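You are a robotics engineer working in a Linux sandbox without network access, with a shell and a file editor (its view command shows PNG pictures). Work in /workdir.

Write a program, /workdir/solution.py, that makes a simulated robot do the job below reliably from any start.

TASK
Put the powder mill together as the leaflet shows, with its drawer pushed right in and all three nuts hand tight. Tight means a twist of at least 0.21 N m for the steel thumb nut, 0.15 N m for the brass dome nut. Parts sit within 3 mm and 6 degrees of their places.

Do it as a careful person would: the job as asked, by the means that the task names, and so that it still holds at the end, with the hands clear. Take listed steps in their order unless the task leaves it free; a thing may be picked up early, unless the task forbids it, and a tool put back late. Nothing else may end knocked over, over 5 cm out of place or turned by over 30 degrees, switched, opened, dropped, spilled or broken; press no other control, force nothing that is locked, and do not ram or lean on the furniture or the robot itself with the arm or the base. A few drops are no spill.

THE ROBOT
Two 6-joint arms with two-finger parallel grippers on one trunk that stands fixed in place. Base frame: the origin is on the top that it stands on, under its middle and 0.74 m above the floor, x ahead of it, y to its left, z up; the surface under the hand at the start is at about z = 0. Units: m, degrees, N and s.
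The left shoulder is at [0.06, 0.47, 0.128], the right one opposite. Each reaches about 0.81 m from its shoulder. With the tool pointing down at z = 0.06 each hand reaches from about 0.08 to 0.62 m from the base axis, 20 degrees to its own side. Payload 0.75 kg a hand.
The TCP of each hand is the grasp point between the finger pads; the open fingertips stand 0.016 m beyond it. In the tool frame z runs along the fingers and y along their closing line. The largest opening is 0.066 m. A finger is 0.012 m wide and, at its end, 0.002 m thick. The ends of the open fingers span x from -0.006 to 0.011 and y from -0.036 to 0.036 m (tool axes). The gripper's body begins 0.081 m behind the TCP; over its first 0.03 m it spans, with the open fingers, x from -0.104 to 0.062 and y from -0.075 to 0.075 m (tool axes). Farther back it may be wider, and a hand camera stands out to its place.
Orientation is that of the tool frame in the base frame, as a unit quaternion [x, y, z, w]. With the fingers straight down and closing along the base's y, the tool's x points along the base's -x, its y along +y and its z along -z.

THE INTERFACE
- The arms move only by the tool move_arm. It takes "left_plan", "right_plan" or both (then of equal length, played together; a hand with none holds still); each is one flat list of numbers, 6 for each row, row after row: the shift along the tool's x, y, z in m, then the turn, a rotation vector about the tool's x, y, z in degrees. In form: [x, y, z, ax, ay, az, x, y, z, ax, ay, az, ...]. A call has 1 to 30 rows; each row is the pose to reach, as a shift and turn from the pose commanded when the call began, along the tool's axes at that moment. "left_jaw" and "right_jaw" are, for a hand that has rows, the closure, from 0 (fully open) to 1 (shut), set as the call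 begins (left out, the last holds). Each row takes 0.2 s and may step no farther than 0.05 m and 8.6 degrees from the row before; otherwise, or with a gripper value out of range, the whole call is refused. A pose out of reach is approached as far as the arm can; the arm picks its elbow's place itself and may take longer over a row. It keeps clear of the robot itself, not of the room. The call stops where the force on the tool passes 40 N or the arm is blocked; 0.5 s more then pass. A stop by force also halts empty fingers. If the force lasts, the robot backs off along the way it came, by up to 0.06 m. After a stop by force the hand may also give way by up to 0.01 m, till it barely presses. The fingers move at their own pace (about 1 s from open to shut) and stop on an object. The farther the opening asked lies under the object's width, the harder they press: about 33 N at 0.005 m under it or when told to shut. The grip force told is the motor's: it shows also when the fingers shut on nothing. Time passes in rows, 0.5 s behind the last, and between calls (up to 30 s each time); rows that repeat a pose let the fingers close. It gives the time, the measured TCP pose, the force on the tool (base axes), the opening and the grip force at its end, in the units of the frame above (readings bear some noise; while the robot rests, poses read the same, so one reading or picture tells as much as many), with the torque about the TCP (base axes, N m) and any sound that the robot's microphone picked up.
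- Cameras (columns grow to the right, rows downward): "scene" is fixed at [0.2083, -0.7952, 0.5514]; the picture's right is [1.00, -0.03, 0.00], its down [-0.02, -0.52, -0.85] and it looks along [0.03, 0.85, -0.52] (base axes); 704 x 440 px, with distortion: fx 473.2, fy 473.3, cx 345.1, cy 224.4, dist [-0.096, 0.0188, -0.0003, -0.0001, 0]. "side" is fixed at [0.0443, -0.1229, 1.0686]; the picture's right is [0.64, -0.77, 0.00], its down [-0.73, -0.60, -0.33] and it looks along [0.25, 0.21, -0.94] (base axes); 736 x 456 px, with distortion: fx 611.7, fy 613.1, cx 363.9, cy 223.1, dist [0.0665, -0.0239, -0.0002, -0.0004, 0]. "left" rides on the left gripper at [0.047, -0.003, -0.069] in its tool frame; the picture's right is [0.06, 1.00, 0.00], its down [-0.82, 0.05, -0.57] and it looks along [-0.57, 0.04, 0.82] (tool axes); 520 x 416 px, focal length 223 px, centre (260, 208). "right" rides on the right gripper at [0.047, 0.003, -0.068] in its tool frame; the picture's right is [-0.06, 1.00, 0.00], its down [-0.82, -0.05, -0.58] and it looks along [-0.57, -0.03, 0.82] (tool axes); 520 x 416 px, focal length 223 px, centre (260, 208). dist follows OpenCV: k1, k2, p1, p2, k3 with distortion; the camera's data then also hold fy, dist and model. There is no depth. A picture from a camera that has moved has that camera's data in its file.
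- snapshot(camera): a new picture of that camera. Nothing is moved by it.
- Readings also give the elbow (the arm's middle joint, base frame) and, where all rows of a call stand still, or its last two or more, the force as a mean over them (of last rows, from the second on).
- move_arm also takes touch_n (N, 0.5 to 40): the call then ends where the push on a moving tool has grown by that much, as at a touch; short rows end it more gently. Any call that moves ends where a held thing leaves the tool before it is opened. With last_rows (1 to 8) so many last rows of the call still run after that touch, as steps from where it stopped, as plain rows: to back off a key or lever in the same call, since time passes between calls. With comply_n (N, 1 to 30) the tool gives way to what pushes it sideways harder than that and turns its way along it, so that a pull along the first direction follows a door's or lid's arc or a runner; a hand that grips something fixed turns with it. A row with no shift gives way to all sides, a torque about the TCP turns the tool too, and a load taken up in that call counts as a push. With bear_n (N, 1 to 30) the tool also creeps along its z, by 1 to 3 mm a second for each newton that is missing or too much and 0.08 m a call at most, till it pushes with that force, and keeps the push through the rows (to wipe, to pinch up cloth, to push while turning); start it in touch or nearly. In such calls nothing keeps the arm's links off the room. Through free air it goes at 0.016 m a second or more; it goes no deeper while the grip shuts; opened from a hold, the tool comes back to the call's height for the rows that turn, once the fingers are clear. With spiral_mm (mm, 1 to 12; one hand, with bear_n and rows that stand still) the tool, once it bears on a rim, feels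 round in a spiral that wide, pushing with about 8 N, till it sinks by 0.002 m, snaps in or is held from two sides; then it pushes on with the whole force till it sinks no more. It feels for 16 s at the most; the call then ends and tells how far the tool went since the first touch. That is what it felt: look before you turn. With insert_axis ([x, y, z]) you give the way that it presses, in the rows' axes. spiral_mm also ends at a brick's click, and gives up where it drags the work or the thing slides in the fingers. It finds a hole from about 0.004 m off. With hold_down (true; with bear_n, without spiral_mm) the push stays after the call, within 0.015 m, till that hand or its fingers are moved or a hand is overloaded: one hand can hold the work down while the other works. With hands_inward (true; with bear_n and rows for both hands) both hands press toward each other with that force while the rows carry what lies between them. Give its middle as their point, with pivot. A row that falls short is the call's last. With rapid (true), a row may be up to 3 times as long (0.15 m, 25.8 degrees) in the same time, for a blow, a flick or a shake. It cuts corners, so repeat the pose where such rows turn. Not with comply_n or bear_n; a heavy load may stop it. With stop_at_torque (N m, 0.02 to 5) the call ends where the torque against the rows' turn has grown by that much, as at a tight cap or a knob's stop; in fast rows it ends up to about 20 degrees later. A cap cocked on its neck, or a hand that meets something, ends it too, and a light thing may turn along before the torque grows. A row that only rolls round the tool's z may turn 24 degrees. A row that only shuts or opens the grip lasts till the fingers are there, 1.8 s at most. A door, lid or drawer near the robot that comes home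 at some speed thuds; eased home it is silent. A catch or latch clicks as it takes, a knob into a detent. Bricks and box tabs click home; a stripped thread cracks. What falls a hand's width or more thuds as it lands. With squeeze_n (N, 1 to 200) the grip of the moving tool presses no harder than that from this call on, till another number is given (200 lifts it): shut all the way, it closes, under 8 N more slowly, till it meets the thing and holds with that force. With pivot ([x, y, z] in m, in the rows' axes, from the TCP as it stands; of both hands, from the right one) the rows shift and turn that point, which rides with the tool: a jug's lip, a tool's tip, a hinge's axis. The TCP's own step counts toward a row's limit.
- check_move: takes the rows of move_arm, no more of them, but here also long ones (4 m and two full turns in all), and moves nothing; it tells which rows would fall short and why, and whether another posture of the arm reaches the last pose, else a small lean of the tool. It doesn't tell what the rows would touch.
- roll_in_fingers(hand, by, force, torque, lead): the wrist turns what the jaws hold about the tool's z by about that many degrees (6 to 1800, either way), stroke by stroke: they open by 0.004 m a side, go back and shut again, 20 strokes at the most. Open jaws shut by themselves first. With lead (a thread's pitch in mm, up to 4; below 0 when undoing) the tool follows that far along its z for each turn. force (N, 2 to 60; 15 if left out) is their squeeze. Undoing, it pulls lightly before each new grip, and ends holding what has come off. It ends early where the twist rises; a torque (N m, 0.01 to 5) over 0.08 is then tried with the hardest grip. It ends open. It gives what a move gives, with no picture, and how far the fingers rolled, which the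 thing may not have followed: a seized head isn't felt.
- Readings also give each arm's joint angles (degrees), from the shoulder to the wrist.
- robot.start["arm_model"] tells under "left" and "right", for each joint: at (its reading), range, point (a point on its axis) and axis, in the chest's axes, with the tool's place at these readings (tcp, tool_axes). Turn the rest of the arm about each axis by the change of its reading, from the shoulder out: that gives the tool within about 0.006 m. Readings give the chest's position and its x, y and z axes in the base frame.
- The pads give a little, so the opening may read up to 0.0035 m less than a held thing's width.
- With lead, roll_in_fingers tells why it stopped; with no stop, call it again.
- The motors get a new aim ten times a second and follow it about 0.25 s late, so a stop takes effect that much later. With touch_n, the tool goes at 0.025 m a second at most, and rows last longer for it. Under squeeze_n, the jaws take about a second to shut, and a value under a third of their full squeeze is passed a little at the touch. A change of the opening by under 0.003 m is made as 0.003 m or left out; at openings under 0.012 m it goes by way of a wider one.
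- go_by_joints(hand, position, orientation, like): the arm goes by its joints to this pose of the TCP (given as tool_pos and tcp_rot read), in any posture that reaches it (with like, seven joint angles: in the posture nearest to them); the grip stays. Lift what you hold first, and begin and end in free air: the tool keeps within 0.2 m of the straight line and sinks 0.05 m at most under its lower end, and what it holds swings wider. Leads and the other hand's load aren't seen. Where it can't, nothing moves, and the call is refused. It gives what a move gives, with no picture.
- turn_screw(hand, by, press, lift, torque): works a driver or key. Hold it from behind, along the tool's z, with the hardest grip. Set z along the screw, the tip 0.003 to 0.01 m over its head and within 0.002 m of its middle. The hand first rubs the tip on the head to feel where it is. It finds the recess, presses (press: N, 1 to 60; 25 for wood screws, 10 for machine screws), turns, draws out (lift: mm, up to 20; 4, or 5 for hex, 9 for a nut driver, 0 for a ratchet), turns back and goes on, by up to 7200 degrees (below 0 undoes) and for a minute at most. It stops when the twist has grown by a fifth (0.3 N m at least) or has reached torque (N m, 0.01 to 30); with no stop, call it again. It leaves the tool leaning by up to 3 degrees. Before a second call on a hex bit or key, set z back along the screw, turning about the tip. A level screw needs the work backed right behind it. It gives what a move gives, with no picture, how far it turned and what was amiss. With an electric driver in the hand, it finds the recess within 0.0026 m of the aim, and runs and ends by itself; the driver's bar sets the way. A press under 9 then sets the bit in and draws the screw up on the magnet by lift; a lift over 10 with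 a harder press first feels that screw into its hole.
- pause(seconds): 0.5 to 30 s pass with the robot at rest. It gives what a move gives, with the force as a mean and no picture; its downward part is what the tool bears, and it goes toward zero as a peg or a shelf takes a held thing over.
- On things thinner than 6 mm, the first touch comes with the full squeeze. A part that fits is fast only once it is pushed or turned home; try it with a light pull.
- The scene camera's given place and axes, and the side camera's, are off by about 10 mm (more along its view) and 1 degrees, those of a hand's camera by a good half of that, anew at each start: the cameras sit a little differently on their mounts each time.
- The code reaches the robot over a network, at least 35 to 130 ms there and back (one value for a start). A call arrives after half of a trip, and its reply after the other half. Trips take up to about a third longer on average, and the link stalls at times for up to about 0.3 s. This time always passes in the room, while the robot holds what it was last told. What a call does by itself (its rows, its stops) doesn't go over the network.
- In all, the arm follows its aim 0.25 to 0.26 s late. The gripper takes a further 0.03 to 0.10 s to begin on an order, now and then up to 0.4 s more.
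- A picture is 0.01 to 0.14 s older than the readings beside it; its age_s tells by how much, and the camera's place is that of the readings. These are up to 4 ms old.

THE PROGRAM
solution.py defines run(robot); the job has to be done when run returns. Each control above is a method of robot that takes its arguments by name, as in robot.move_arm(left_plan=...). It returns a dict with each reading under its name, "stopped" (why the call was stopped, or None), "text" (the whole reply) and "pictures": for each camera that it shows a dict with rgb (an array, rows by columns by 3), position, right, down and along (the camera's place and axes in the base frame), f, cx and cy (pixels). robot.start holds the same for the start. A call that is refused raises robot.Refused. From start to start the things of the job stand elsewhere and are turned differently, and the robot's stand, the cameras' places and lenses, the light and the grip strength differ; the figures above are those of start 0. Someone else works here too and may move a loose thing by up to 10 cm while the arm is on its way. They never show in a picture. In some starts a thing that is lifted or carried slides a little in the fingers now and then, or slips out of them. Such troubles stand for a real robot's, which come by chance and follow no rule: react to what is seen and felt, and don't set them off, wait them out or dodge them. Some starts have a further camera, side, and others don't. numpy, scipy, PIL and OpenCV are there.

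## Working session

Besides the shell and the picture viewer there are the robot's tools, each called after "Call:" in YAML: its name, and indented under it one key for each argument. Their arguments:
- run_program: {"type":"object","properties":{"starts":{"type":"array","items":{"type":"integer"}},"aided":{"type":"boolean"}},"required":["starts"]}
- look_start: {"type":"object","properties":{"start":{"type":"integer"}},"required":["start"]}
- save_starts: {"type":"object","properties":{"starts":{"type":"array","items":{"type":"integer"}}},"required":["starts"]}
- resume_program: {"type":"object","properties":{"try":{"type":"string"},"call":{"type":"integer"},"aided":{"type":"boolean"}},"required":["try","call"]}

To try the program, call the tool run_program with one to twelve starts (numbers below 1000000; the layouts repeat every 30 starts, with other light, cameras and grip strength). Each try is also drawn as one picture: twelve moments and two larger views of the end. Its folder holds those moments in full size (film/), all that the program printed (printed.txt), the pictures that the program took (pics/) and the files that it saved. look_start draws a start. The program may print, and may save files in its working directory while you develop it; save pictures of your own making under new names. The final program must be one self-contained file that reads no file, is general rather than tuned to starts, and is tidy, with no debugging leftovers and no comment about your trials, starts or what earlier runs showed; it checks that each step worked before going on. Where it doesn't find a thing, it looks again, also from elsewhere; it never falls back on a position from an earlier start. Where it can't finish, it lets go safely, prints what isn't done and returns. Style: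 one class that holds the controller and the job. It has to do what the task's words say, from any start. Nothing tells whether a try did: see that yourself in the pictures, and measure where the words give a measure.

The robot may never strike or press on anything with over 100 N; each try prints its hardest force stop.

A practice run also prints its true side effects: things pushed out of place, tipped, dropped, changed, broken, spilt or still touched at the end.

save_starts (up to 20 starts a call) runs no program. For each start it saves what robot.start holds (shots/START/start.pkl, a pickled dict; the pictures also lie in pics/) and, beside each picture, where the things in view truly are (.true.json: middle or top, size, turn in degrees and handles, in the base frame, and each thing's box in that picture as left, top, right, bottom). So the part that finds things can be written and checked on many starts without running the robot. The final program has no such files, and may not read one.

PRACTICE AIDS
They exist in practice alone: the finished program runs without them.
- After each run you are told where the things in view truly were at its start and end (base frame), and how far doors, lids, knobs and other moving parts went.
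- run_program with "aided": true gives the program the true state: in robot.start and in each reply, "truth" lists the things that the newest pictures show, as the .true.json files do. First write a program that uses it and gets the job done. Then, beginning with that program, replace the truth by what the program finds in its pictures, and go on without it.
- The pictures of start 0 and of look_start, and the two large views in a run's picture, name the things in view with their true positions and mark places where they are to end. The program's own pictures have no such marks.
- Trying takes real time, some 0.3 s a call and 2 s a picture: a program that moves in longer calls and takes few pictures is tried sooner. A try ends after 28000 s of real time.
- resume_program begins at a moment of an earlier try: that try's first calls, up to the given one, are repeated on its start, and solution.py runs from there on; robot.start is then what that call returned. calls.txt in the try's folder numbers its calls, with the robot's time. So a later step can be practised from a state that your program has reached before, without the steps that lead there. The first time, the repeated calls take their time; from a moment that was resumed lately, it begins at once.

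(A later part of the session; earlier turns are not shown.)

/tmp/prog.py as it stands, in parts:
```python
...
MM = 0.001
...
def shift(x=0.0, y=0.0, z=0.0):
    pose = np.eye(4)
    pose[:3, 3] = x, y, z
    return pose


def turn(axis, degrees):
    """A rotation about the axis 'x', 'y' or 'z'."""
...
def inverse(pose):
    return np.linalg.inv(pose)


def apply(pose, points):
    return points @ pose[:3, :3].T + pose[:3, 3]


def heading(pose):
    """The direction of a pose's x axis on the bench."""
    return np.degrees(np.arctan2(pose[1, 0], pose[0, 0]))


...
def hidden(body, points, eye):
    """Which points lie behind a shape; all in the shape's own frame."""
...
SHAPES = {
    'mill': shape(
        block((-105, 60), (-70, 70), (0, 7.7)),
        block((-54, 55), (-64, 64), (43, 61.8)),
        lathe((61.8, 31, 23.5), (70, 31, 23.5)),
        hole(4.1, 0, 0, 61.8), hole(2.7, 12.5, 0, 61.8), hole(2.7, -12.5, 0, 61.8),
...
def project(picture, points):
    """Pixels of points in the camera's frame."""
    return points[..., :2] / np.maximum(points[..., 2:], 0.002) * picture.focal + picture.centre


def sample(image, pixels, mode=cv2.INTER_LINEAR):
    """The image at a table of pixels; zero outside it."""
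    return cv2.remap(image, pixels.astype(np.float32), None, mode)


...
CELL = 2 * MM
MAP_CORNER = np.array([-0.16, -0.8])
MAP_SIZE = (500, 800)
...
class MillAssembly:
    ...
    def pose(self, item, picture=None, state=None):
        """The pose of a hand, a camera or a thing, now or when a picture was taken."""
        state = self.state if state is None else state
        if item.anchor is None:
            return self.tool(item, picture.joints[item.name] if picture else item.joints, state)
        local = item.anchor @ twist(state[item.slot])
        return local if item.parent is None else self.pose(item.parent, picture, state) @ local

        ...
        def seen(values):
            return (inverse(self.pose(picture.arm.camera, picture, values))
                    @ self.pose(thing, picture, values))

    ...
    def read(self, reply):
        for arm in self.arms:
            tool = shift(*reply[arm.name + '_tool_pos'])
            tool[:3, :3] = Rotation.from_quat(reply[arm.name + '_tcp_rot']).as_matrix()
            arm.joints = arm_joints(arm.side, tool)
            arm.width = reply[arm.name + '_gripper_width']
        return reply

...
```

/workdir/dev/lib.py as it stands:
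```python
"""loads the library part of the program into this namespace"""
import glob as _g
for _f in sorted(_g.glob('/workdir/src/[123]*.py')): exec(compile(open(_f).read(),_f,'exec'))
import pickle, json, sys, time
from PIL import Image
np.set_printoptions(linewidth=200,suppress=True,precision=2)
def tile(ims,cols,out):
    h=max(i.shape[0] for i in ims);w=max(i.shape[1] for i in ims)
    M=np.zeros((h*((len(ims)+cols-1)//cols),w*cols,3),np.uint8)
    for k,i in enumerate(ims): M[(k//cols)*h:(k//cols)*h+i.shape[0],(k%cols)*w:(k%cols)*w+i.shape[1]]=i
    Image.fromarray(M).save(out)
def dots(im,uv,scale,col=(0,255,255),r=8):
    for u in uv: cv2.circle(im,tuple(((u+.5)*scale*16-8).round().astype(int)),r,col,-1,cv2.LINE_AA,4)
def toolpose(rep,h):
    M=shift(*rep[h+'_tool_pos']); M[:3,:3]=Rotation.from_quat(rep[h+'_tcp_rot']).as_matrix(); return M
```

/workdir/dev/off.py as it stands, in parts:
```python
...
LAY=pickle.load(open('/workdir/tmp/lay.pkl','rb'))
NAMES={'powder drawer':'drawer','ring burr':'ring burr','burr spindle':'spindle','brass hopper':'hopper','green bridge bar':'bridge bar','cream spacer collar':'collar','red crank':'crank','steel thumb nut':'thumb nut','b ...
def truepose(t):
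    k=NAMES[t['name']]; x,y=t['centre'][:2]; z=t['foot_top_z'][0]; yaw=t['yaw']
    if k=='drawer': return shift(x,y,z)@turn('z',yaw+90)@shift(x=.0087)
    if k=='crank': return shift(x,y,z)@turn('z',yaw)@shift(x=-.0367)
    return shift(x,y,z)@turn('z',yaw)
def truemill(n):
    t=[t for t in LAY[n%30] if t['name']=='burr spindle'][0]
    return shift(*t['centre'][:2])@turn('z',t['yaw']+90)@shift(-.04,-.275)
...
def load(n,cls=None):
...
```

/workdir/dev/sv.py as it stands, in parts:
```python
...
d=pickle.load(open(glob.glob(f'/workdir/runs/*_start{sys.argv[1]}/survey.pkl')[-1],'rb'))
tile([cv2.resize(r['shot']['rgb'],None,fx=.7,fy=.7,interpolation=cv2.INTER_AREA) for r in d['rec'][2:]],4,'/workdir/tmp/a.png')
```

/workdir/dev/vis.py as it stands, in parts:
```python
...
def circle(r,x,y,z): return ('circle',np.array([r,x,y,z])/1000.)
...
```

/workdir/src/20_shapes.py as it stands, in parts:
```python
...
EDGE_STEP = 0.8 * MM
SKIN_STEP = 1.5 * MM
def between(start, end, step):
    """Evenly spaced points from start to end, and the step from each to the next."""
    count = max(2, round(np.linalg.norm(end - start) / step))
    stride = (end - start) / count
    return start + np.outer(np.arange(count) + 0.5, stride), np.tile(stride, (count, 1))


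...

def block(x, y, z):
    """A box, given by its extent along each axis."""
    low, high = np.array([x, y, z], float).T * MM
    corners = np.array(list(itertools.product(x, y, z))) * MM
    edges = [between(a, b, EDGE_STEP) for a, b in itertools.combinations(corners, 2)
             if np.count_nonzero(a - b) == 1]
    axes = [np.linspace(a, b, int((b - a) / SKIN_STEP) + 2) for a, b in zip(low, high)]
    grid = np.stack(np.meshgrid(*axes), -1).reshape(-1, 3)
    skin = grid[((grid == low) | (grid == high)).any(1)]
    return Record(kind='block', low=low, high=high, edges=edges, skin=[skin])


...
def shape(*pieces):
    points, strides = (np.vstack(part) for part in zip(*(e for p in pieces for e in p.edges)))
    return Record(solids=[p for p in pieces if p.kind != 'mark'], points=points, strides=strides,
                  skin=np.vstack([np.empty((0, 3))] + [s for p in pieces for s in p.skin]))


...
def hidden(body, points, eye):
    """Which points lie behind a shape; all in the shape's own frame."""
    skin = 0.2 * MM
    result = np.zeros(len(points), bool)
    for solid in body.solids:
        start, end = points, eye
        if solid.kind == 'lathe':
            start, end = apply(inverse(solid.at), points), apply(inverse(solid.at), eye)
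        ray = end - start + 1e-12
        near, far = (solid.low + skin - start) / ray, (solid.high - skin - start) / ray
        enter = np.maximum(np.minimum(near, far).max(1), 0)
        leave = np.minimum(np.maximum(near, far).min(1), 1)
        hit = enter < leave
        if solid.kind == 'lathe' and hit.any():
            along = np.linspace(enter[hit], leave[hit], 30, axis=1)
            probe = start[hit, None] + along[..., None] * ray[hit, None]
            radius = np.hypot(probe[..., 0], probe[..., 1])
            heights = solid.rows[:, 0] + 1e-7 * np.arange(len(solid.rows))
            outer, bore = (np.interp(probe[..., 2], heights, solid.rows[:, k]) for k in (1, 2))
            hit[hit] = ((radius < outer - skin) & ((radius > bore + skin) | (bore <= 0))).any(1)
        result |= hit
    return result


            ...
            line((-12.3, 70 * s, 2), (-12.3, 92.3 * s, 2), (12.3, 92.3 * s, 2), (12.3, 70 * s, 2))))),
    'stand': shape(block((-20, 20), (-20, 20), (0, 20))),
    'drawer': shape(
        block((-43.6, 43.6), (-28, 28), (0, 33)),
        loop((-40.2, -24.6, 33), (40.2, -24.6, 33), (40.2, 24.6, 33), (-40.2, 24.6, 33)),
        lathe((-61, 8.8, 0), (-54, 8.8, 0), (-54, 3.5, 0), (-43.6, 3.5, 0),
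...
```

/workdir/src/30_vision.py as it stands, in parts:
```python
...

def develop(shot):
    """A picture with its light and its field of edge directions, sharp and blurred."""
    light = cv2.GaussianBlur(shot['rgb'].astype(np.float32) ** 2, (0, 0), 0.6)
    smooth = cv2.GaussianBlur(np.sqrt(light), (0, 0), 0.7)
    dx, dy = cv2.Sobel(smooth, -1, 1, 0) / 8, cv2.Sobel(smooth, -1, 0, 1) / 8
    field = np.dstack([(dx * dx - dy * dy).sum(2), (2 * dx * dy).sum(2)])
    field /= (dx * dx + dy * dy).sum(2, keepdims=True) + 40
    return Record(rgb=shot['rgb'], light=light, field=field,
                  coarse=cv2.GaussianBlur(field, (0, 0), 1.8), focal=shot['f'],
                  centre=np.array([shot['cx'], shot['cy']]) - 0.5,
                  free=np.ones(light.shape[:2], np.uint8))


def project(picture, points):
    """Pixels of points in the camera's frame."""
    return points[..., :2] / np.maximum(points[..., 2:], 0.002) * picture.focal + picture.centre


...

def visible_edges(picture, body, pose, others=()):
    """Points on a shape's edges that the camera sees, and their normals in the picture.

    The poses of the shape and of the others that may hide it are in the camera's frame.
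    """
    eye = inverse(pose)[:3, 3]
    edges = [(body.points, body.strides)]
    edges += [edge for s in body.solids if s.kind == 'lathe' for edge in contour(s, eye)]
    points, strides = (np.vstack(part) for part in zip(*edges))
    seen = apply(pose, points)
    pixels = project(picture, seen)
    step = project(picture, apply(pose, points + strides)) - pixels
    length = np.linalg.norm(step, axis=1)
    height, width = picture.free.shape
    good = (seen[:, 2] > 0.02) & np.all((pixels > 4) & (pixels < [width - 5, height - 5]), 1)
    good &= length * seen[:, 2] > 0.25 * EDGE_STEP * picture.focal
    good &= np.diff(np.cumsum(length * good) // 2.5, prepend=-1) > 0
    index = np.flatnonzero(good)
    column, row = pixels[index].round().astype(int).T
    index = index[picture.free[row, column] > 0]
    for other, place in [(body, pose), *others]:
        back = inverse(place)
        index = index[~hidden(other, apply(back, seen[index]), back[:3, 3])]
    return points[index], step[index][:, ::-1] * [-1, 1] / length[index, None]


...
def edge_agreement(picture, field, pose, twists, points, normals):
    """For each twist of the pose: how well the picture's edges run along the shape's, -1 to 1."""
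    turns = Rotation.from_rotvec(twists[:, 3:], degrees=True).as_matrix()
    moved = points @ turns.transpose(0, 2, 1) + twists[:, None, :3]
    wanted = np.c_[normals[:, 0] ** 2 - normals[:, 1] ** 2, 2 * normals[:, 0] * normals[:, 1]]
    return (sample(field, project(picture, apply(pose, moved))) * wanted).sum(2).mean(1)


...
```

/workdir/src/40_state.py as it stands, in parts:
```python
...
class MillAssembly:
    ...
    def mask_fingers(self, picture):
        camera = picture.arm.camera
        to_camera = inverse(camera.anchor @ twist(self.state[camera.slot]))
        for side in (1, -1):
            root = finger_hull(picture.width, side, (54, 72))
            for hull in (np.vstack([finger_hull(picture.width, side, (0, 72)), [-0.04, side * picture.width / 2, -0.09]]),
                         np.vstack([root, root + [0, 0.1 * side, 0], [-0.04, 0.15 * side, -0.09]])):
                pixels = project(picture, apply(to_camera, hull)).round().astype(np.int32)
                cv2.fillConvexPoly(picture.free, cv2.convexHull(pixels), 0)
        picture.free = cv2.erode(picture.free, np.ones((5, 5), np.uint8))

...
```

```bash
cd /workdir/dev; cat > col0.py <<'E'
from off import *
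D=pickle.load(open('/workdir/tmp/cal0.pkl','rb'))
G=np.stack(np.meshgrid(np.arange(.06,.5,.01),np.arange(-.6,.6,.01),[0.],indexing='ij'),-1).reshape(-1,3)
def prep(rgb,free,f,c,cam):
    p=Record(rgb=rgb,free=free,focal=f,centre=c,back=inverse(cam),cam=cam)
    lg=np.log(cv2.GaussianBlur(rgb.astype(np.float32),(0,0),.8)+8)
    t=np.dstack([lg.mean(2),lg[...,0]-lg[...,1],lg[...,1]-lg[...,2]])
    px=project(p,apply(p.back,G))[:,None]; ok=sample(free,px,cv2.INTER_NEAREST)[:,0]>0
    p.bench=np.median(sample(t,px)[ok,0],0); p.tint=t-p.bench; return p
def top(body):
    ok=np.ones(len(body.skin),bool)
    for a in range(0,360,90): ok&=~hidden(body,body.skin,apply(turn('z',a),np.array([.15,0,.35])))
    return body.skin[ok]
if __name__=='__main__':
  S={}
  for n in D:
    pics=[prep(*r) for r in D[n]]
    print(n,'bench',np.round(np.mean([p.bench for p in pics[2:8]],0),2),np.round(np.std([p.bench for p in pics[2:8]],0),2),np.round(np.mean([p.bench for p in pics[8:]],0),2),np.round(np.std([p.bench for p in pics[8:]],0),2))
    for kind,M in [(NAMES[t['name']],truepose(t)) for t in LAY[n%30] if t['name'] in NAMES]+[('mill',truemill(n))]:
        P=apply(M,top(SHAPES[kind]))[::5]
        for p in pics:
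            q=apply(p.back,P); px=project(p,q)[:,None]; ok=sample(p.free,px,cv2.INTER_NEAREST)[:,0]>0
            d=P.mean(0)-p.cam[:3,3]; ang=np.degrees(np.arctan2(np.hypot(*d[:2]),-d[2]))
            if ok.mean()>.95 and ang<45: S.setdefault(kind,[]).append(np.r_[np.median(sample(p.tint,px)[ok,0],0),ang])
  for k,v in S.items():
    v=np.array(v); print(f'{k:11s}',len(v),*[np.round(np.percentile(v[:,i],[3,25,50,75,97]),2) for i in range(3)])
E
python col0.py
```

```text
120 bench [ 5.04 -0.12 -0.03] [0.1  0.   0.01] [ 4.99 -0.04  0.03] [0.07 0.   0.01]
135 bench [4.95 0.   0.05] [0.07 0.   0.  ] [ 4.88 -0.01  0.09] [0.04 0.01 0.  ]
140 bench [ 5.08 -0.01  0.06] [0.06 0.   0.  ] [ 5.15 -0.07  0.02] [0.05 0.   0.  ]
142 bench [ 4.96 -0.    0.04] [0.09 0.   0.  ] [ 4.78 -0.07  0.01] [0.12 0.01 0.  ]
148 bench [ 4.96 -0.02  0.07] [0.09 0.   0.01] [ 4.9  -0.05  0.06] [0.14 0.   0.01]
129 bench [ 4.95 -0.03  0.01] [0.06 0.   0.01] [ 4.82 -0.07 -0.  ] [0.09 0.   0.01]
143 bench [ 5.04 -0.03  0.02] [0.06 0.   0.01] [ 5.06 -0.06  0.03] [0.06 0.   0.01]
123 bench [ 4.86 -0.    0.08] [0.08 0.   0.01] [ 4.89 -0.03  0.05] [0.09 0.01 0.01]
141 bench [ 4.98 -0.04  0.04] [0.06 0.   0.01] [ 4.89 -0.05  0.05] [0.08 0.   0.01]
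149 bench [ 4.88 -0.07 -0.  ] [0.08 0.   0.  ] [ 4.79 -0.04  0.01] [0.05 0.   0.01]
138 bench [ 5.07 -0.06  0.  ] [0.07 0.   0.  ] [4.98 0.01 0.06] [0.07 0.   0.01]
130 bench [ 4.97 -0.02  0.1 ] [0.08 0.   0.01] [5.02 0.09 0.16] [0.11 0.   0.01]
144 bench [ 5.07 -0.01  0.02] [0.06 0.   0.  ] [5.1  0.01 0.03] [0.05 0.   0.  ]
132 bench [ 5.03 -0.04  0.02] [0.06 0.   0.01] [ 4.93 -0.03  0.05] [0.09 0.   0.01]
drawer      44 [-0.32 -0.22 -0.16 -0.07 -0.01] [0.21 0.23 0.23 0.24 0.25] [0.31 0.32 0.33 0.35 0.37]
ring burr   45 [-0.14  0.04  0.18  0.28  0.4 ] [0.01 0.02 0.03 0.04 0.07] [-0.04 -0.01 -0.    0.01  0.03]
spindle     34 [-0.08 -0.01  0.05  0.11  0.31] [-0.01  0.01  0.02  0.03  0.05] [-0.02 -0.    0.02  0.03  0.04]
hopper      43 [-0.89 -0.67 -0.6  -0.52 -0.24] [0.18 0.24 0.25 0.26 0.29] [0.58 0.68 0.74 0.82 0.88]
bridge bar  34 [-0.57 -0.5  -0.38 -0.32 -0.1 ] [-0.33 -0.29 -0.25 -0.2  -0.14] [0.12 0.16 0.18 0.2  0.23]
collar      56 [-0.27  0.15  0.3   0.36  0.51] [0.01 0.05 0.07 0.08 0.16] [-0.    0.08  0.09  0.11  0.16]
crank       61 [-0.73 -0.51 -0.41 -0.28 -0.03] [0.2  0.5  0.59 0.68 0.79] [0.02 0.04 0.07 0.09 0.12]
thumb nut   139 [-0.23  0.04  0.27  0.46  0.7 ] [-0.04  0.03  0.04  0.05  0.06] [-0.07 -0.02  0.01  0.04  0.11]
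dome nut    46 [-0.89 -0.62 -0.49 -0.32 -0.02] [0.13 0.21 0.23 0.26 0.28] [0.41 0.63 0.72 0.87 0.98]
mill        31 [-0.47 -0.39 -0.35 -0.32 -0.25] [0.28 0.29 0.31 0.32 0.33] [0.17 0.2  0.22 0.23 0.25]
```

```bash
cd /workdir/dev; python - <<'E'
p='/workdir/src/20_shapes.py'; s=open(p).read()
s=s.replace('''def block(x, y, z):
    """A box, given by its extent along each axis."""
    low, high = np.array([x, y, z], float).T * MM
    corners = np.array(list(itertools.product(x, y, z))) * MM
    edges = [between(a, b, EDGE_STEP) for a, b in itertools.combinations(corners, 2)
             if np.count_nonzero(a - b) == 1]
    axes = [np.linspace(a, b, int((b - a) / SKIN_STEP) + 2) for a, b in zip(low, high)]
    grid = np.stack(np.meshgrid(*axes), -1).reshape(-1, 3)
    skin = grid[((grid == low) | (grid == high)).any(1)]
    return Record(kind='block', low=low, high=high, edges=edges, skin=[skin])
''','''def block(x, y, z, at=np.eye(4)):
    """A box, given by its extent along each axis."""
    low, high = np.array([x, y, z], float).T * MM
    corners = np.array(list(itertools.product(x, y, z))) * MM
    edges = [between(*apply(at, np.array(ends)), EDGE_STEP) for ends in itertools.combinations(corners, 2)
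             if np.count_nonzero(ends[0] - ends[1]) == 1]
    axes = [np.linspace(a, b, int((b - a) / SKIN_STEP) + 2) for a, b in zip(low, high)]
    grid = np.stack(np.meshgrid(*axes), -1).reshape(-1, 3)
    skin = apply(at, grid[((grid == low) | (grid == high)).any(1)])
    return Record(kind='block', at=at, low=low, high=high, edges=edges, skin=[skin])
''')
s=s.replace('''        start, end = points, eye
        if solid.kind == 'lathe':
            start, end = apply(inverse(solid.at), points), apply(inverse(solid.at), eye)
''','''        back = inverse(solid.at)
        start, end = apply(back, points), apply(back, eye)
''')
s=s.replace('''    'stand': shape(block((-20, 20), (-20, 20), (0, 20))),
''','''    'stand': shape(block((-20, 20), (-20, 20), (0, 20))),
    'leaflet': shape(*(block((0, 1), (-210, 210), (0, 282), at=turn('z', angle) @ shift(x=-0.0965) @ turn('y', 20))
                       for angle in (0, 180))),
''')
open(p,'w').write(s)
p='/workdir/src/30_vision.py'; s=open(p).read()
a=s.index('def develop'); b=s.index('def project')
s=s[:a]+'''def direction_field(image):
    """The direction of the edges at each pixel, as the cosine and sine of twice its angle."""
    smooth = cv2.GaussianBlur(image, (0, 0), 0.7)
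    dx, dy = cv2.Sobel(smooth, -1, 1, 0) / 8, cv2.Sobel(smooth, -1, 0, 1) / 8
    field = np.dstack([(dx * dx - dy * dy).sum(2), (2 * dx * dy).sum(2)])
    return field / ((dx * dx + dy * dy).sum(2, keepdims=True) + 40)


def doubled(normals):
    """Unit vectors in the form that a direction field has."""
    return np.c_[normals[:, 0] ** 2 - normals[:, 1] ** 2, 2 * normals[:, 0] * normals[:, 1]]


def develop(shot):
    """A picture with its light and its field of edge directions, sharp and blurred."""
    light = cv2.GaussianBlur(shot['rgb'].astype(np.float32) ** 2, (0, 0), 0.6)
    field = direction_field(np.sqrt(light))
    return Record(rgb=shot['rgb'], light=light, field=field,
                  coarse=cv2.GaussianBlur(field, (0, 0), 1.8), focal=shot['f'],
                  centre=np.array([shot['cx'], shot['cy']]) - 0.5,
                  free=np.ones(light.shape[:2], np.uint8))


'''+s[b:]
s=s.replace('''    wanted = np.c_[normals[:, 0] ** 2 - normals[:, 1] ** 2, 2 * normals[:, 0] * normals[:, 1]]
    return (sample(field, project(picture, apply(pose, moved))) * wanted).sum(2).mean(1)
''','''    return (sample(field, project(picture, apply(pose, moved))) * doubled(normals)).sum(2).mean(1)
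''')
s=s.replace('''def visible_edges(''','''def blank(mask, picture, points):
    """Clears in a mask the convex hull of points that are given in the camera's frame."""
    pixels = project(picture, points[points[:, 2] > 0]).clip(-3e4, 3e4).round().astype(np.int32)
    if len(pixels):
        cv2.fillConvexPoly(mask, cv2.convexHull(pixels), 0)


def visible_edges(''')
open(p,'w').write(s)
p='/workdir/src/40_state.py'; s=open(p).read()
s=s.replace('''                pixels = project(picture, apply(to_camera, hull)).round().astype(np.int32)
                cv2.fillConvexPoly(picture.free, cv2.convexHull(pixels), 0)
''','''                pixels = project(picture, apply(to_camera, hull)).round().astype(np.int32)
                cv2.fillConvexPoly(picture.free, cv2.convexHull(pixels), 0)
''')
open(p,'w').write(s)
E
cat > ../src/37_find.py <<'E'


# ---------------------------------------------------------------------------- finding things

def look_of(level, tint, turns=(0,)):
    """How a thing looks from above.

    level is the height of its clearest face, in mm. The tint tells by how much that face is
    lighter, redder and yellower than the bench, and turns are the ways it may point.
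    """
    return Record(level=level * MM, tint=np.float32(tint), turns=turns)


LOOKS = {
    'mill': look_of(61.8, (-0.35, 0.31, 0.22), range(-24, 25, 4)),
    'leaflet': look_of(0, (0.4, 0.06, 0.08), range(-27, 28, 3)),
    'drawer': look_of(33, (-0.15, 0.23, 0.33), range(0, 360, 5)),
    'ring burr': look_of(22, (0.15, 0.03, 0)),
    'hopper': look_of(54, (-0.5, 0.25, 0.72)),
    'bridge bar': look_of(12, (-0.4, -0.25, 0.18), range(0, 180, 3)),
    'thumb nut': look_of(14, (0.25, 0.04, 0.01)),
    'collar': look_of(18, (0.3, 0.07, 0.09)),
    'crank': look_of(8.5, (-0.4, 0.62, 0.07), range(0, 360, 4)),
    'dome nut': look_of(12, (-0.5, 0.23, 0.72)),
}
TO_TINT = np.float32([[1 / 3, 1, 0], [1 / 3, -1, 1], [1 / 3, 0, -1]])
WORK_AREA = np.s_[80:420, 50:750]


def overhead(picture, camera, mask, level):
    """A picture laid on the bench map at a height: its edges, its tint and the weight of each cell."""
    lens = np.diag([picture.focal, picture.focal, 1.0])
    lens[:2, 2] = picture.centre
    x, y = MAP_CORNER + CELL / 2
    warp = lens @ inverse(camera)[:3] @ [[0, CELL, x], [CELL, 0, y], [0, 0, level], [0, 0, 1]]
    rays = np.dstack([*np.indices(mask.shape)[::-1], np.ones(mask.shape)]) @ inverse(lens).T
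    steep = np.maximum(-rays @ camera[2, :3] / np.linalg.norm(rays, axis=2), 0)
    height = max(camera[2, 3] - level, 0.05)
    light = cv2.GaussianBlur(picture.light, (0, 0), 0.3 * CELL * picture.focal / height)
    laid, weight = (cv2.warpPerspective(image, warp, MAP_SIZE[::-1], flags=cv2.WARP_INVERSE_MAP | cv2.INTER_LINEAR)
                    for image in (np.sqrt(light), np.float32(mask * steep ** 4 * 0.3 / height)))
    tint = np.log(laid + 8) @ TO_TINT
    bench = tint[WORK_AREA][weight[WORK_AREA] > 0.1]
    return direction_field(laid), tint - (np.median(bench[::5], axis=0) if len(bench) else 0), weight


def match_map(kind, layers):
    """For each cell of the bench map: how well a kind of thing fits there, and at which turn."""
    look, body = LOOKS[kind], SHAPES[kind]
    channels = np.zeros((4, *MAP_SIZE), np.float32)
    for field, tint, weight in layers:
        odd = (tint - look.tint) / (np.float32([0.45, 0.05, 0.05]) + 0.3 * np.abs(look.tint) * [0, 1, 1])
        channels += weight * np.stack([*field.transpose(2, 0, 1), np.exp(-0.5 * (odd ** 2).sum(2)), np.ones(MAP_SIZE)])
    channels = channels[:3] / (channels[3] + 0.15)
    level = (np.abs(body.points[:, 2] - look.level) < 0.5 * MM) & (np.abs(body.strides[:, 2]) < 0.01 * MM)
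    face = body.skin[np.abs(body.skin[:, 2] - look.level) < 1 * MM]
    half = int(np.linalg.norm(body.skin[:, :2], axis=1).max() / CELL) + 2
    best, turns = np.full(MAP_SIZE, -1.0), np.zeros(MAP_SIZE)
    for angle in look.turns:
        spin = turn('z', angle)
        along = apply(spin, body.strides[level])[:, :2]
        wanted = doubled(along / np.linalg.norm(along, axis=1, keepdims=True) * [1, -1])
        score = 0
        for channel, points, values in zip(channels, (body.points[level],) * 2 + (face,), (*wanted.T, 0.5)):
            kernel = np.zeros((2 * half + 1,) * 2, np.float32)
            np.add.at(kernel, tuple((apply(spin, points)[:, :2] / CELL + half).round().astype(int).T), values / len(points))
            score = score + cv2.filter2D(channel, -1, kernel, borderType=cv2.BORDER_CONSTANT)
        turns[score > best] = angle
        best = np.maximum(best, score)
    return best, turns


def best_matches(score, turns, count, apart):
    """The poses and scores of the best few places of a match map within the work area."""
    left = np.full(MAP_SIZE, -1.0)
    left[WORK_AREA] = score[WORK_AREA]
    for _ in range(count):
        cell = np.unravel_index(left.argmax(), MAP_SIZE)
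        yield shift(*(MAP_CORNER + CELL * (np.array(cell) + 0.5))) @ turn('z', turns[cell]), left[cell]
        cv2.circle(left, (int(cell[1]), int(cell[0])), int(apart / CELL), -1, -1)
E
cat > fd0.py <<'E'
from off import *
D=pickle.load(open('/workdir/tmp/cal0.pkl','rb'))
kinds=sys.argv[1].split(',') if len(sys.argv)>1 else [k for k in LOOKS if k not in('mill','leaflet')]
for n in list(D)[:int(sys.argv[2]) if len(sys.argv)>2 else 99]:
    pics=[(develop(dict(rgb=r[0],f=r[2],cx=r[3][0]+.5,cy=r[3][1]+.5)),r[4],r[1].copy()) for r in D[n]]
    known=[('mill',truemill(n))]+[('leaflet',shift(*t['centre'][:2])@turn('z',t['yaw']+90)) for t in LAY[n%30] if 'leaflet' in t['name']]
    for p,c,m in pics:
        for k,M in known:
            if k not in kinds:
              for so in SHAPES[k].solids: blank(m,p,apply(inverse(c)@M,np.vstack(so.skin)[::3]))
    o=[]; t0=time.time()
    for k in kinds:
        sc,tu=match_map(k,[overhead(p,c,m,LOOKS[k].level) for p,c,m in pics])
        T=[truepose(t) for t in LAY[n%30] if NAMES.get(t['name'])==k]+[M for kk,M in known if kk==k]
        r=[]
        for P,v in best_matches(sc,tu,len(T)+1,.02 if k!='leaflet' else .2):
            e=min(T,key=lambda M:np.linalg.norm((M-P)[:3,3])); d=np.linalg.norm((e-P)[:3,3])*1000; da=(heading(P)-heading(e)+180)%360-180
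            near=[NAMES[t['name']][:2] for t in LAY[n%30] if t['name'] in NAMES and np.linalg.norm(np.array(t['centre'][:2])-P[:2,3])<.03]
            r.append(f'{v:.2f}'+(f'[{d:.0f}'+(f',{da:.0f}' if len(LOOKS[k].turns)>1 else '')+']' if d<(8 if k!='leaflet' else 60) else 'x'+''.join(near)))
        o.append(k[:2]+' '+' '.join(r))
    print(n,' | '.join(o),f'{time.time()-t0:.0f}s',flush=True)
E
python fd0.py
```

```text
120 dr 1.07[2,2] 0.63x | ri 1.20[2] 0.65xth | ho 0.97[1] 0.44xho | br 1.09[2,-180] 0.73xbr | th 1.20[2] 1.17[1] 0.86xco | co 1.22[1] 0.92xth | cr 0.78[3,1] 0.76x | do 0.98[1] 0.68xth 17s
135 dr 1.06[3,178] 0.60x | ri 1.11[3] 0.58xth | ho 0.99[1] 0.33x | br 0.91[3,1] 0.64xbr | th 1.09[2] 0.77xco 0.71xdo | co 1.10[3] 0.83xth | cr 0.66x 0.63x | do 0.81[2] 0.63xco 17s
140 dr 1.02[2,-1] 0.53xdr | ri 1.23[1] 0.65xth | ho 1.04[1] 0.38xho | br 0.91[1,-178] 0.57xbr | th 1.14[3] 1.01xco 0.72[3] | co 1.00[1] 0.88xth | cr 0.68[5,-1] 0.65x | do 0.69xco 0.62xth 17s
142 dr 1.13[2,179] 0.65x | ri 1.12[0] 0.61xth | ho 1.00[2] 0.35xho | br 0.86[1,0] 0.56xbr | th 1.12[0] 1.03[2] 0.87xco | co 1.25[1] 0.83xth | cr 0.60x 0.59[4,-5] | do 0.74xco 0.73[2] 14s
148 dr 1.14[3,-179] 0.70x | ri 1.22[3] 0.67xth | ho 1.08[2] 0.35x | br 0.95[3,-1] 0.65xbr | th 1.17[2] 1.05[4] 0.83xco | co 1.29[3] 0.84xth | cr 0.75[4,-2] 0.69x | do 0.87[3] 0.70xth 16s
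129 dr 1.11[2,-1] 0.64xdr | ri 1.29[2] 0.69xth | ho 0.91[1] 0.36xho | br 0.98[2,1] 0.66xbr | th 1.25[1] 1.20[2] 0.89xco | co 1.32[2] 0.94xth | cr 0.72[5,-2] 0.68x | do 0.90[1] 0.75xco 16s
143 dr 1.06[3,-2] 0.68x | ri 1.17[1] 0.69xth | ho 1.09[1] 0.35x | br 1.02[1,-1] 0.71xbr | th 1.14[2] 1.05xco 1.04[3] | co 1.20[2] 0.90xth | cr 0.70[1,-2] 0.66x | do 0.88[5] 0.77xco 17s
123 dr 1.09[1,-1] 0.61x | ri 1.26[2] 0.68xth | ho 1.06[2] 0.31xho | br 0.70[4,-180] 0.55xbr | th 1.09[3] 1.07[2] 0.82xco | co 1.27[3] 0.87xth | cr 0.73[2,0] 0.69x | do 0.90[4] 0.70xco 18s
141 dr 1.12[3,1] 0.63xdr | ri 0.83[3] 0.67xth | ho 0.97[4] 0.37xho | br 0.93[4,179] 0.62xbr | th 1.14[4] 1.13[4] 0.88xco | co 1.18[4] 0.97xth | cr 0.75[6,1] 0.70x | do 0.86[4] 0.75xco 17s
149 dr 1.07[2,-179] 0.68x | ri 1.24[1] 0.71xth | ho 1.04[1] 0.37xho | br 0.93[2,178] 0.64xbr | th 1.21[1] 1.01[1] 0.66xdo | co 1.01[1] 0.99xth | cr 0.56[6,0] 0.54x | do 0.79[3] 0.66xth 18s
138 dr 1.08[5,-178] 0.61xdr | ri 1.28[5] 0.69xth | ho 0.95[3] 0.39xho | br 0.55[3,1] 0.48x | th 1.13[5] 1.02[3] 0.88xco | co 1.19[1] 0.79xth | cr 0.72x 0.70x | do 0.77xco 0.75[4] 18s
130 dr 1.06[5,178] 0.60x | ri 1.23[5] 0.71xth | ho 1.08[5] 0.36xho | br 1.00[4,-179] 0.66xbr | th 1.04[6] 1.02[4] 0.89xco | co 1.26[5] 0.81xth | cr 0.66x 0.66[6,-1] | do 0.89[6] 0.77xco 19s
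144 dr 1.03[2,-1] 0.66x | ri 1.23[1] 0.63xco | ho 1.04[3] 0.36x | br 0.91[2,-1] 0.61xbr | th 1.10[2] 1.07xco 1.03[3] | co 1.09[1] 0.92xth | cr 0.63x 0.62x | do 0.89[1] 0.75xco 17s
132 dr 1.08[0,-179] 0.64xdr | ri 1.11[3] 0.65xth | ho 1.01[1] 0.34x | br 0.91[1,179] 0.59xbr | th 1.18[0] 1.12[1] 0.82xco | co 1.28[1] 0.96xth | cr 0.67[1,1] 0.65x | do 0.93[1] 0.75xth 15s
```

```bash
cd /workdir/dev; cat > ../src/37_find.py <<'E'


# ---------------------------------------------------------------------------- finding things

def look_of(level, turns, *tints):
    """How a thing looks from above.

    level is the height of its clearest outline, in mm, and turns are the ways it may point. The
    tints tell by how much its first solids are lighter, redder and yellower than the bench.
    """
    return Record(level=level * MM, turns=turns, tints=np.float32(tints))


BRASS, STEEL, WALNUT = (-0.5, 0.24, 0.68), (0.15, 0.03, 0.01), (-0.35, 0.31, 0.22)
LOOKS = {
    'mill': look_of(61.8, range(-24, 25, 4), WALNUT, WALNUT),
    'leaflet': look_of(0, range(-27, 28, 2), (0.35, 0.06, 0.08)),
    'drawer': look_of(33, range(0, 360, 5), (-0.25, 0.24, 0.35), (-0.45, 0.2, 0.5)),
    'ring burr': look_of(22, (0,), STEEL),
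    'hopper': look_of(54, (0,), BRASS),
    'bridge bar': look_of(12, range(0, 180, 3), (-0.4, -0.25, 0.18)),
    'thumb nut': look_of(14, (0,), STEEL),
    'collar': look_of(18, (0,), (0.25, 0.07, 0.09)),
    'crank': look_of(8.5, range(0, 360, 4), (-0.4, 0.6, 0.07), (-0.4, 0.6, 0.07)),
    'dome nut': look_of(12, (0,), BRASS),
}
TO_TINT = np.float32([[1 / 3, 1, 0], [1 / 3, -1, 1], [1 / 3, 0, -1]])
WORK_AREA = np.s_[80:420, 50:790]


def overhead(picture, level):
    """A picture laid on the bench map at a height: its edges, its tint and each cell's weight."""
    lens = np.diag([picture.focal, picture.focal, 1.0])
    lens[:2, 2] = picture.centre
    x, y = MAP_CORNER + CELL / 2
    warp = lens @ inverse(picture.camera)[:3] @ [[0, CELL, x], [CELL, 0, y], [0, 0, level], [0, 0, 1]]
    rays = np.dstack([*np.indices(picture.free.shape)[::-1], np.ones(picture.free.shape)]) @ inverse(lens).T
    steep = np.maximum(-rays @ picture.camera[2, :3] / np.linalg.norm(rays, axis=2), 0)
    height = max(picture.camera[2, 3] - level, 0.1)
    light = cv2.GaussianBlur(picture.light, (0, 0), 0.3 * CELL * picture.focal / height)
    laid, weight = (cv2.warpPerspective(image, warp, MAP_SIZE[::-1], flags=cv2.WARP_INVERSE_MAP | cv2.INTER_LINEAR)
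                    for image in (np.sqrt(light), np.float32(picture.unknown * steep ** 4 * 0.3 / height)))
    tint = cv2.transform(cv2.log(laid + 8), TO_TINT.T)
    bench = tint[WORK_AREA][weight[WORK_AREA] > 0.1]
    return direction_field(laid), tint - (np.median(bench[::5], axis=0) if len(bench) else 0), weight


def likeness(tint, wanted):
    """How near the tints of a map are to the wanted one, from 0 to 1."""
    scale = np.float32([0.6, 0.06, 0.06]) + np.float32([0, 0.3, 0.3]) * np.abs(wanted)
    return np.exp(-0.5 * np.square(tint - wanted) @ scale ** -2)


def template_mean(layer, points, values):
    """For each cell: the mean of a map at these offsets, each taken times its value."""
    index = (points[:, :2] / CELL).round().astype(int)
    half = np.abs(index).max()
    kernel = np.zeros((2 * half + 1,) * 2, np.float32)
    np.add.at(kernel, tuple((index + half).T), values / len(points))
    return cv2.filter2D(layer, -1, kernel, borderType=cv2.BORDER_CONSTANT)


def match_map(kind, pictures):
    """For each cell of the bench map: how well a kind of thing fits there, and at which turn."""
    look, body = LOOKS[kind], SHAPES[kind]
    layers, total = 0, 0.15
    for picture in pictures:
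        field, tint, weight = overhead(picture, look.level)
        layers = layers + weight * np.stack([*cv2.split(field), *(likeness(tint, t) for t in look.tints)])
        total = total + weight
    layers = layers / total
    outline = (np.abs(body.points[:, 2] - look.level) < 0.5 * MM) & (np.abs(body.strides[:, 2]) < 0.01 * MM)
    faces = [np.unique((np.vstack(solid.skin) * [1, 1, 0]).round(3), axis=0) for solid in body.solids]
    best, turns = np.zeros(MAP_SIZE), np.zeros(MAP_SIZE)
    for angle in look.turns:
        spin = turn('z', angle)
        along = apply(spin, body.strides[outline])[:, :2]
        wanted = doubled(along / np.linalg.norm(along, axis=1, keepdims=True) * [1, -1])
        edges = sum(template_mean(layers[k], apply(spin, body.points[outline]), wanted[:, k]) for k in (0, 1))
        colour = np.mean([template_mean(layer, apply(spin, face), 1) for layer, face in zip(layers[2:], faces)], 0)
        score = (edges + 0.2) * np.sqrt(np.maximum(colour, 0))
        turns[score > best] = angle
        best = np.maximum(best, score)
    return best, turns


def best_matches(score, turns, count, apart):
    """The poses and scores of the best few places of a match map within the work area."""
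    left = np.zeros(MAP_SIZE)
    left[WORK_AREA] = score[WORK_AREA]
    for _ in range(count):
        cell = np.unravel_index(left.argmax(), MAP_SIZE)
        yield shift(*(MAP_CORNER + CELL * (np.array(cell) + 0.5))) @ turn('z', turns[cell]), left[cell]
        cv2.circle(left, (int(cell[1]), int(cell[0])), int(apart / CELL), 0, -1)
E
cat > fd0.py <<'E'
from off import *
D=pickle.load(open('/workdir/tmp/cal0.pkl','rb'))
kinds=sys.argv[1].split(',') if len(sys.argv)>1 else [k for k in LOOKS if k not in('mill','leaflet')]
for n in list(D)[:int(sys.argv[2]) if len(sys.argv)>2 else 99]:
    pics=[]
    if kinds==['mill']:
        s,pics=load(n)
        for p in pics: p.camera=s.pose(p.arm.camera,p); p.unknown=p.free.copy()
    else:
      for r in D[n]:
        p=develop(dict(rgb=r[0],f=r[2],cx=r[3][0]+.5,cy=r[3][1]+.5)); p.camera=r[4]; p.unknown=r[1].copy(); pics.append(p)
    known=[('mill',truemill(n))]+[('leaflet',shift(*t['centre'][:2])@turn('z',t['yaw']+90)) for t in LAY[n%30] if 'leaflet' in t['name']]
    for p in pics:
        for k,M in known:
            if k not in kinds and kinds!=['mill']:
              for so in SHAPES[k].solids: blank(p.unknown,p,apply(inverse(p.camera)@M,np.vstack(so.skin)[::3]))
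    o=[]; t0=time.time()
    for k in kinds:
        sc,tu=match_map(k,pics)
        T=[truepose(t) for t in LAY[n%30] if NAMES.get(t['name'])==k]+[M for kk,M in known if kk==k]
        r=[]
        for P,v in best_matches(sc,tu,3 if k=='leaflet' else len(T)+1,{'leaflet':.35,'mill':.08}.get(k,.02)):
            e=min(T,key=lambda M:np.linalg.norm((M-P)[:3,3])); d=np.linalg.norm((e-P)[:3,3])*1000; da=(heading(P)-heading(e)+180)%360-180
            near=[NAMES[t['name']][:2] for t in LAY[n%30] if t['name'] in NAMES and np.linalg.norm(np.array(t['centre'][:2])-P[:2,3])<.03]
            big=k in('leaflet','mill')
            r.append(f'{v:.2f}'+(f'[{d:.0f}'+(f',{da:.0f}' if len(LOOKS[k].turns)>1 else '')+']' if d<(90 if big else 9) else 'x'+(str(np.round(P[:2,3],2)) if big else ''.join(near))))
        o.append(k[:2]+' '+' '.join(r))
    print(n,' | '.join(o),f'{time.time()-t0:.0f}s',flush=True)
E
export OMP_NUM_THREADS=1; (python fd0.py > /tmp/o1.txt 2>&1 &  python fd0.py mill > /tmp/o2.txt 2>&1; python fd0.py leaflet > /tmp/o3.txt 2>&1; wait); cat /tmp/o1.txt /tmp/o2.txt /tmp/o3.txt
```

```text
120 dr 0.65[2,2] 0.42x | ri 0.82[2] 0.46xth | ho 0.46[3] 0.28xho | br 0.80[2,-180] 0.50xbr | th 0.91[2] 0.86[1] 0.53xco | co 0.94[1] 0.67xth | cr 0.57[3,1] 0.46x | do 0.68[1] 0.29x 20s
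135 dr 0.65[4,-2] 0.40x | ri 0.74[3] 0.38xth | ho 0.49[1] 0.19xdr | br 0.64[3,1] 0.42xbr | th 0.82[2] 0.47[3] 0.45x | co 0.82[3] 0.60xth | cr 0.46[7,-1] 0.38xcr | do 0.52[2] 0.29x 19s
140 dr 0.60[2,-1] 0.36xdr | ri 0.83[1] 0.43xth | ho 0.52[1] 0.24xho | br 0.65[1,-178] 0.38xbr | th 0.88[3] 0.78xco 0.51[3] | co 0.68[1] 0.64xth | cr 0.48[5,-1] 0.40x | do 0.40[4] 0.32x 19s
142 dr 0.72[2,-1] 0.43x | ri 0.74[0] 0.42xth | ho 0.47[2] 0.22xdr | br 0.57[1,0] 0.37xbr | th 0.84[0] 0.73[2] 0.49xco | co 0.97[1] 0.60xth | cr 0.40[4,-5] 0.38x | do 0.48[2] 0.29x 19s
148 dr 0.74[3,1] 0.47x | ri 0.81[3] 0.45xth | ho 0.54[1] 0.23xdr | br 0.68[3,-1] 0.44xbr | th 0.86[2] 0.73[4] 0.49xco | co 1.00[3] 0.55xth | cr 0.54[4,-2] 0.45xcr | do 0.56[3] 0.31x 18s
129 dr 0.70[2,-1] 0.41xdr | ri 0.89[2] 0.47xth | ho 0.43[3] 0.22xdr | br 0.71[2,1] 0.44xbr | th 0.92[1] 0.89[2] 0.52xco | co 1.02[2] 0.67xth | cr 0.51[5,-2] 0.41x | do 0.60[1] 0.35x 17s
143 dr 0.70[3,-2] 0.45x | ri 0.76[1] 0.47xth | ho 0.55[1] 0.20xdr | br 0.74[1,-1] 0.48xbr | th 0.84[2] 0.78xco 0.73[3] | co 0.89[2] 0.63xth | cr 0.48[1,-2] 0.43x | do 0.59[5] 0.34x 17s
123 dr 0.68[1,-1] 0.40x | ri 0.86[2] 0.45xth | ho 0.53[2] 0.21xdr | br 0.47[4,-180] 0.36xbr | th 0.78[2] 0.76[3] 0.55xco | co 0.96[3] 0.57xth | cr 0.53[2,0] 0.43xcr | do 0.58[4] 0.31xsp 16s
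141 dr 0.74[3,1] 0.42xdr | ri 0.53[3] 0.46xth | ho 0.49[4] 0.24xho | br 0.68[4,179] 0.43xbr | th 0.85[4] 0.83[4] 0.56xco | co 0.89[4] 0.71xth | cr 0.53[6,1] 0.42x | do 0.58[2] 0.28xsp 16s
149 dr 0.64[2,-179] 0.45x | ri 0.86[2] 0.49xth | ho 0.53[1] 0.24xho | br 0.67[2,178] 0.43xbr | th 0.91[1] 0.75[1] 0.45x | co 0.77[1] 0.72xth | cr 0.34x 0.34[6,0] | do 0.54[3] 0.29x 19s
138 dr 0.68[5,2] 0.41xdr | ri 0.89[5] 0.46xth | ho 0.49[3] 0.25xho | br 0.35[3,1] 0.31x | th 0.85[5] 0.74[3] 0.61xco | co 0.91[1] 0.53xth | cr 0.52[8,-3] 0.42x | do 0.52[2] 0.30x 20s
130 dr 0.66[5,-2] 0.40x | ri 0.83[5] 0.47xth | ho 0.52[3] 0.21xho | br 0.72[4,-179] 0.45xbr | th 0.70[6] 0.66[4] 0.56xco | co 0.97[5] 0.48xth | cr 0.46[6,-1] 0.41x | do 0.59[6] 0.33x 20s
144 dr 0.68[2,-1] 0.44xdr | ri 0.84[1] 0.41xth | ho 0.49[3] 0.20xho | br 0.65[2,-1] 0.41xbr | th 0.85[2] 0.83xco 0.80[3] | co 0.78[1] 0.67xth | cr 0.43[8,2] 0.38x | do 0.60[1] 0.30x 20s
132 dr 0.70[0,1] 0.43xdr | ri 0.76[3] 0.44xth | ho 0.48[1] 0.22xdr | br 0.65[1,179] 0.40xbr | th 0.86[0] 0.84[1] 0.49xco | co 1.00[1] 0.70xth | cr 0.47[1,1] 0.41x | do 0.64[1] 0.32x 20s
120 mi 0.39[13,5] 0.19[69,17] 2s
135 mi 0.53[9,-1] 0.18[89,11] 2s
140 mi 0.49[12,0] 0.19x[ 0.26 -0.26] 2s
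142 mi 0.38[15,-2] 0.19x[ 0.21 -0.02] 2s
148 mi 0.34[8,2] 0.18[80,14] 2s
129 mi 0.37[18,1] 0.17[76,-15] 2s
143 mi 0.39[12,-1] 0.17[70,-21] 2s
123 mi 0.36[7,5] 0.18[87,-11] 2s
141 mi 0.33[24,2] 0.19[61,-10] 2s
149 mi 0.54[10,0] 0.19[72,4] 2s
138 mi 0.43[7,-1] 0.18x[ 0.24 -0.09] 2s
130 mi 0.42[17,-3] 0.18[70,13] 2s
144 mi 0.55[11,-2] 0.18x[ 0.24 -0.18] 2s
132 mi 0.40[24,-2] 0.17[62,10] 2s
120 le 0.48[3,0] 0.32x[0.16 0.19] 0.32x[ 0.37 -0.3 ] 2s
135 le 0.48x[ 0.58 -0.08] 0.39[4,0] 0.28x[ 0.19 -0.15] 2s
140 le 0.40[4,1] 0.40x[ 0.62 -0.15] 0.33x[ 0.17 -0.1 ] 2s
142 le 0.47[4,1] 0.27x[ 0.5 -0.3] 0.27x[0.54 0.54] 2s
148 le 0.51[4,0] 0.30x[0.19 0.17] 0.27x[0.64 0.51] 2s
129 le 0.49[5,0] 0.30x[0.32 0.3 ] 0.29x[ 0.15 -0.01] 2s
143 le 0.47[4,0] 0.33x[ 0.27 -0.33] 0.32x[0.33 0.25] 2s
123 le 0.44[2,0] 0.27x[ 0.23 -0.18] 0.27x[0.19 0.2 ] 2s
141 le 0.41[7,0] 0.30x[0.22 0.21] 0.27x[ 0.19 -0.15] 2s
149 le 0.50[6,-1] 0.34[23,-1] 0.27x[0.17 0.15] 2s
138 le 0.45[2,1] 0.29x[0.55 0.57] 0.29x[ 0.32 -0.34] 2s
130 le 0.42[10,0] 0.31x[0.19 0.16] 0.28x[0.63 0.42] 2s
144 le 0.47x[ 0.61 -0.12] 0.37[3,1] 0.32x[ 0.16 -0.01] 2s
132 le 0.43[4,0] 0.29x[0.19 0.16] 0.29x[ 0.5  -0.27] 2s
```

```bash
cd /workdir/dev; cat > close.py <<'E'
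from lib import *
import glob
want=sys.argv[1].split(','); out=[]
for kind in want:
    c=[]
    for f in glob.glob('/workdir/runs/0[01]*/ov/*.pkl'):
        d=pickle.load(open(f,'rb'))
        if 'poses' not in d: continue
        p=Record(focal=d['focal'],centre=np.array([259.5,207.5]),free=np.unpackbits(d['free']).reshape(416,520))
        for n,(k,M) in d['poses'].items():
            if k==kind:
                P,_=visible_edges(p,SHAPES[k],M); c.append((len(P),f,n))
    c.sort(reverse=True); seen=set()
    for cnt,f,n in c:
        if f.split('/')[3] in seen and len(want)>1: continue
        seen.add(f.split('/')[3])
        d=pickle.load(open(f,'rb')); M=d['poses'][n][1]
        p=Record(focal=d['focal'],centre=np.array([259.5,207.5]),free=np.unpackbits(d['free']).reshape(416,520))
        uv=project(p,apply(M,visible_edges(p,SHAPES[kind],M)[0])); lo=np.maximum(uv.min(0)-15,0).astype(int); hi=np.minimum(uv.max(0)+15,[520,416]).astype(int)
        sc=400/max(hi-lo); im=cv2.resize((255*(d['rgb'][lo[1]:hi[1],lo[0]:hi[0]]/255.)**.75).astype(np.uint8),None,fx=sc,fy=sc,interpolation=cv2.INTER_CUBIC)
        dots(im,uv-lo,sc,r=10); cv2.putText(im,f.split('/')[3][:3]+':'+f[-7:-4],(3,14),0,.5,(255,255,0),1); out.append(im)
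        if len(out)%int(sys.argv[2])==0: break
tile(out,4,'/workdir/tmp/a.png')
E
python close.py crank 8
```

```text
(no output)
```

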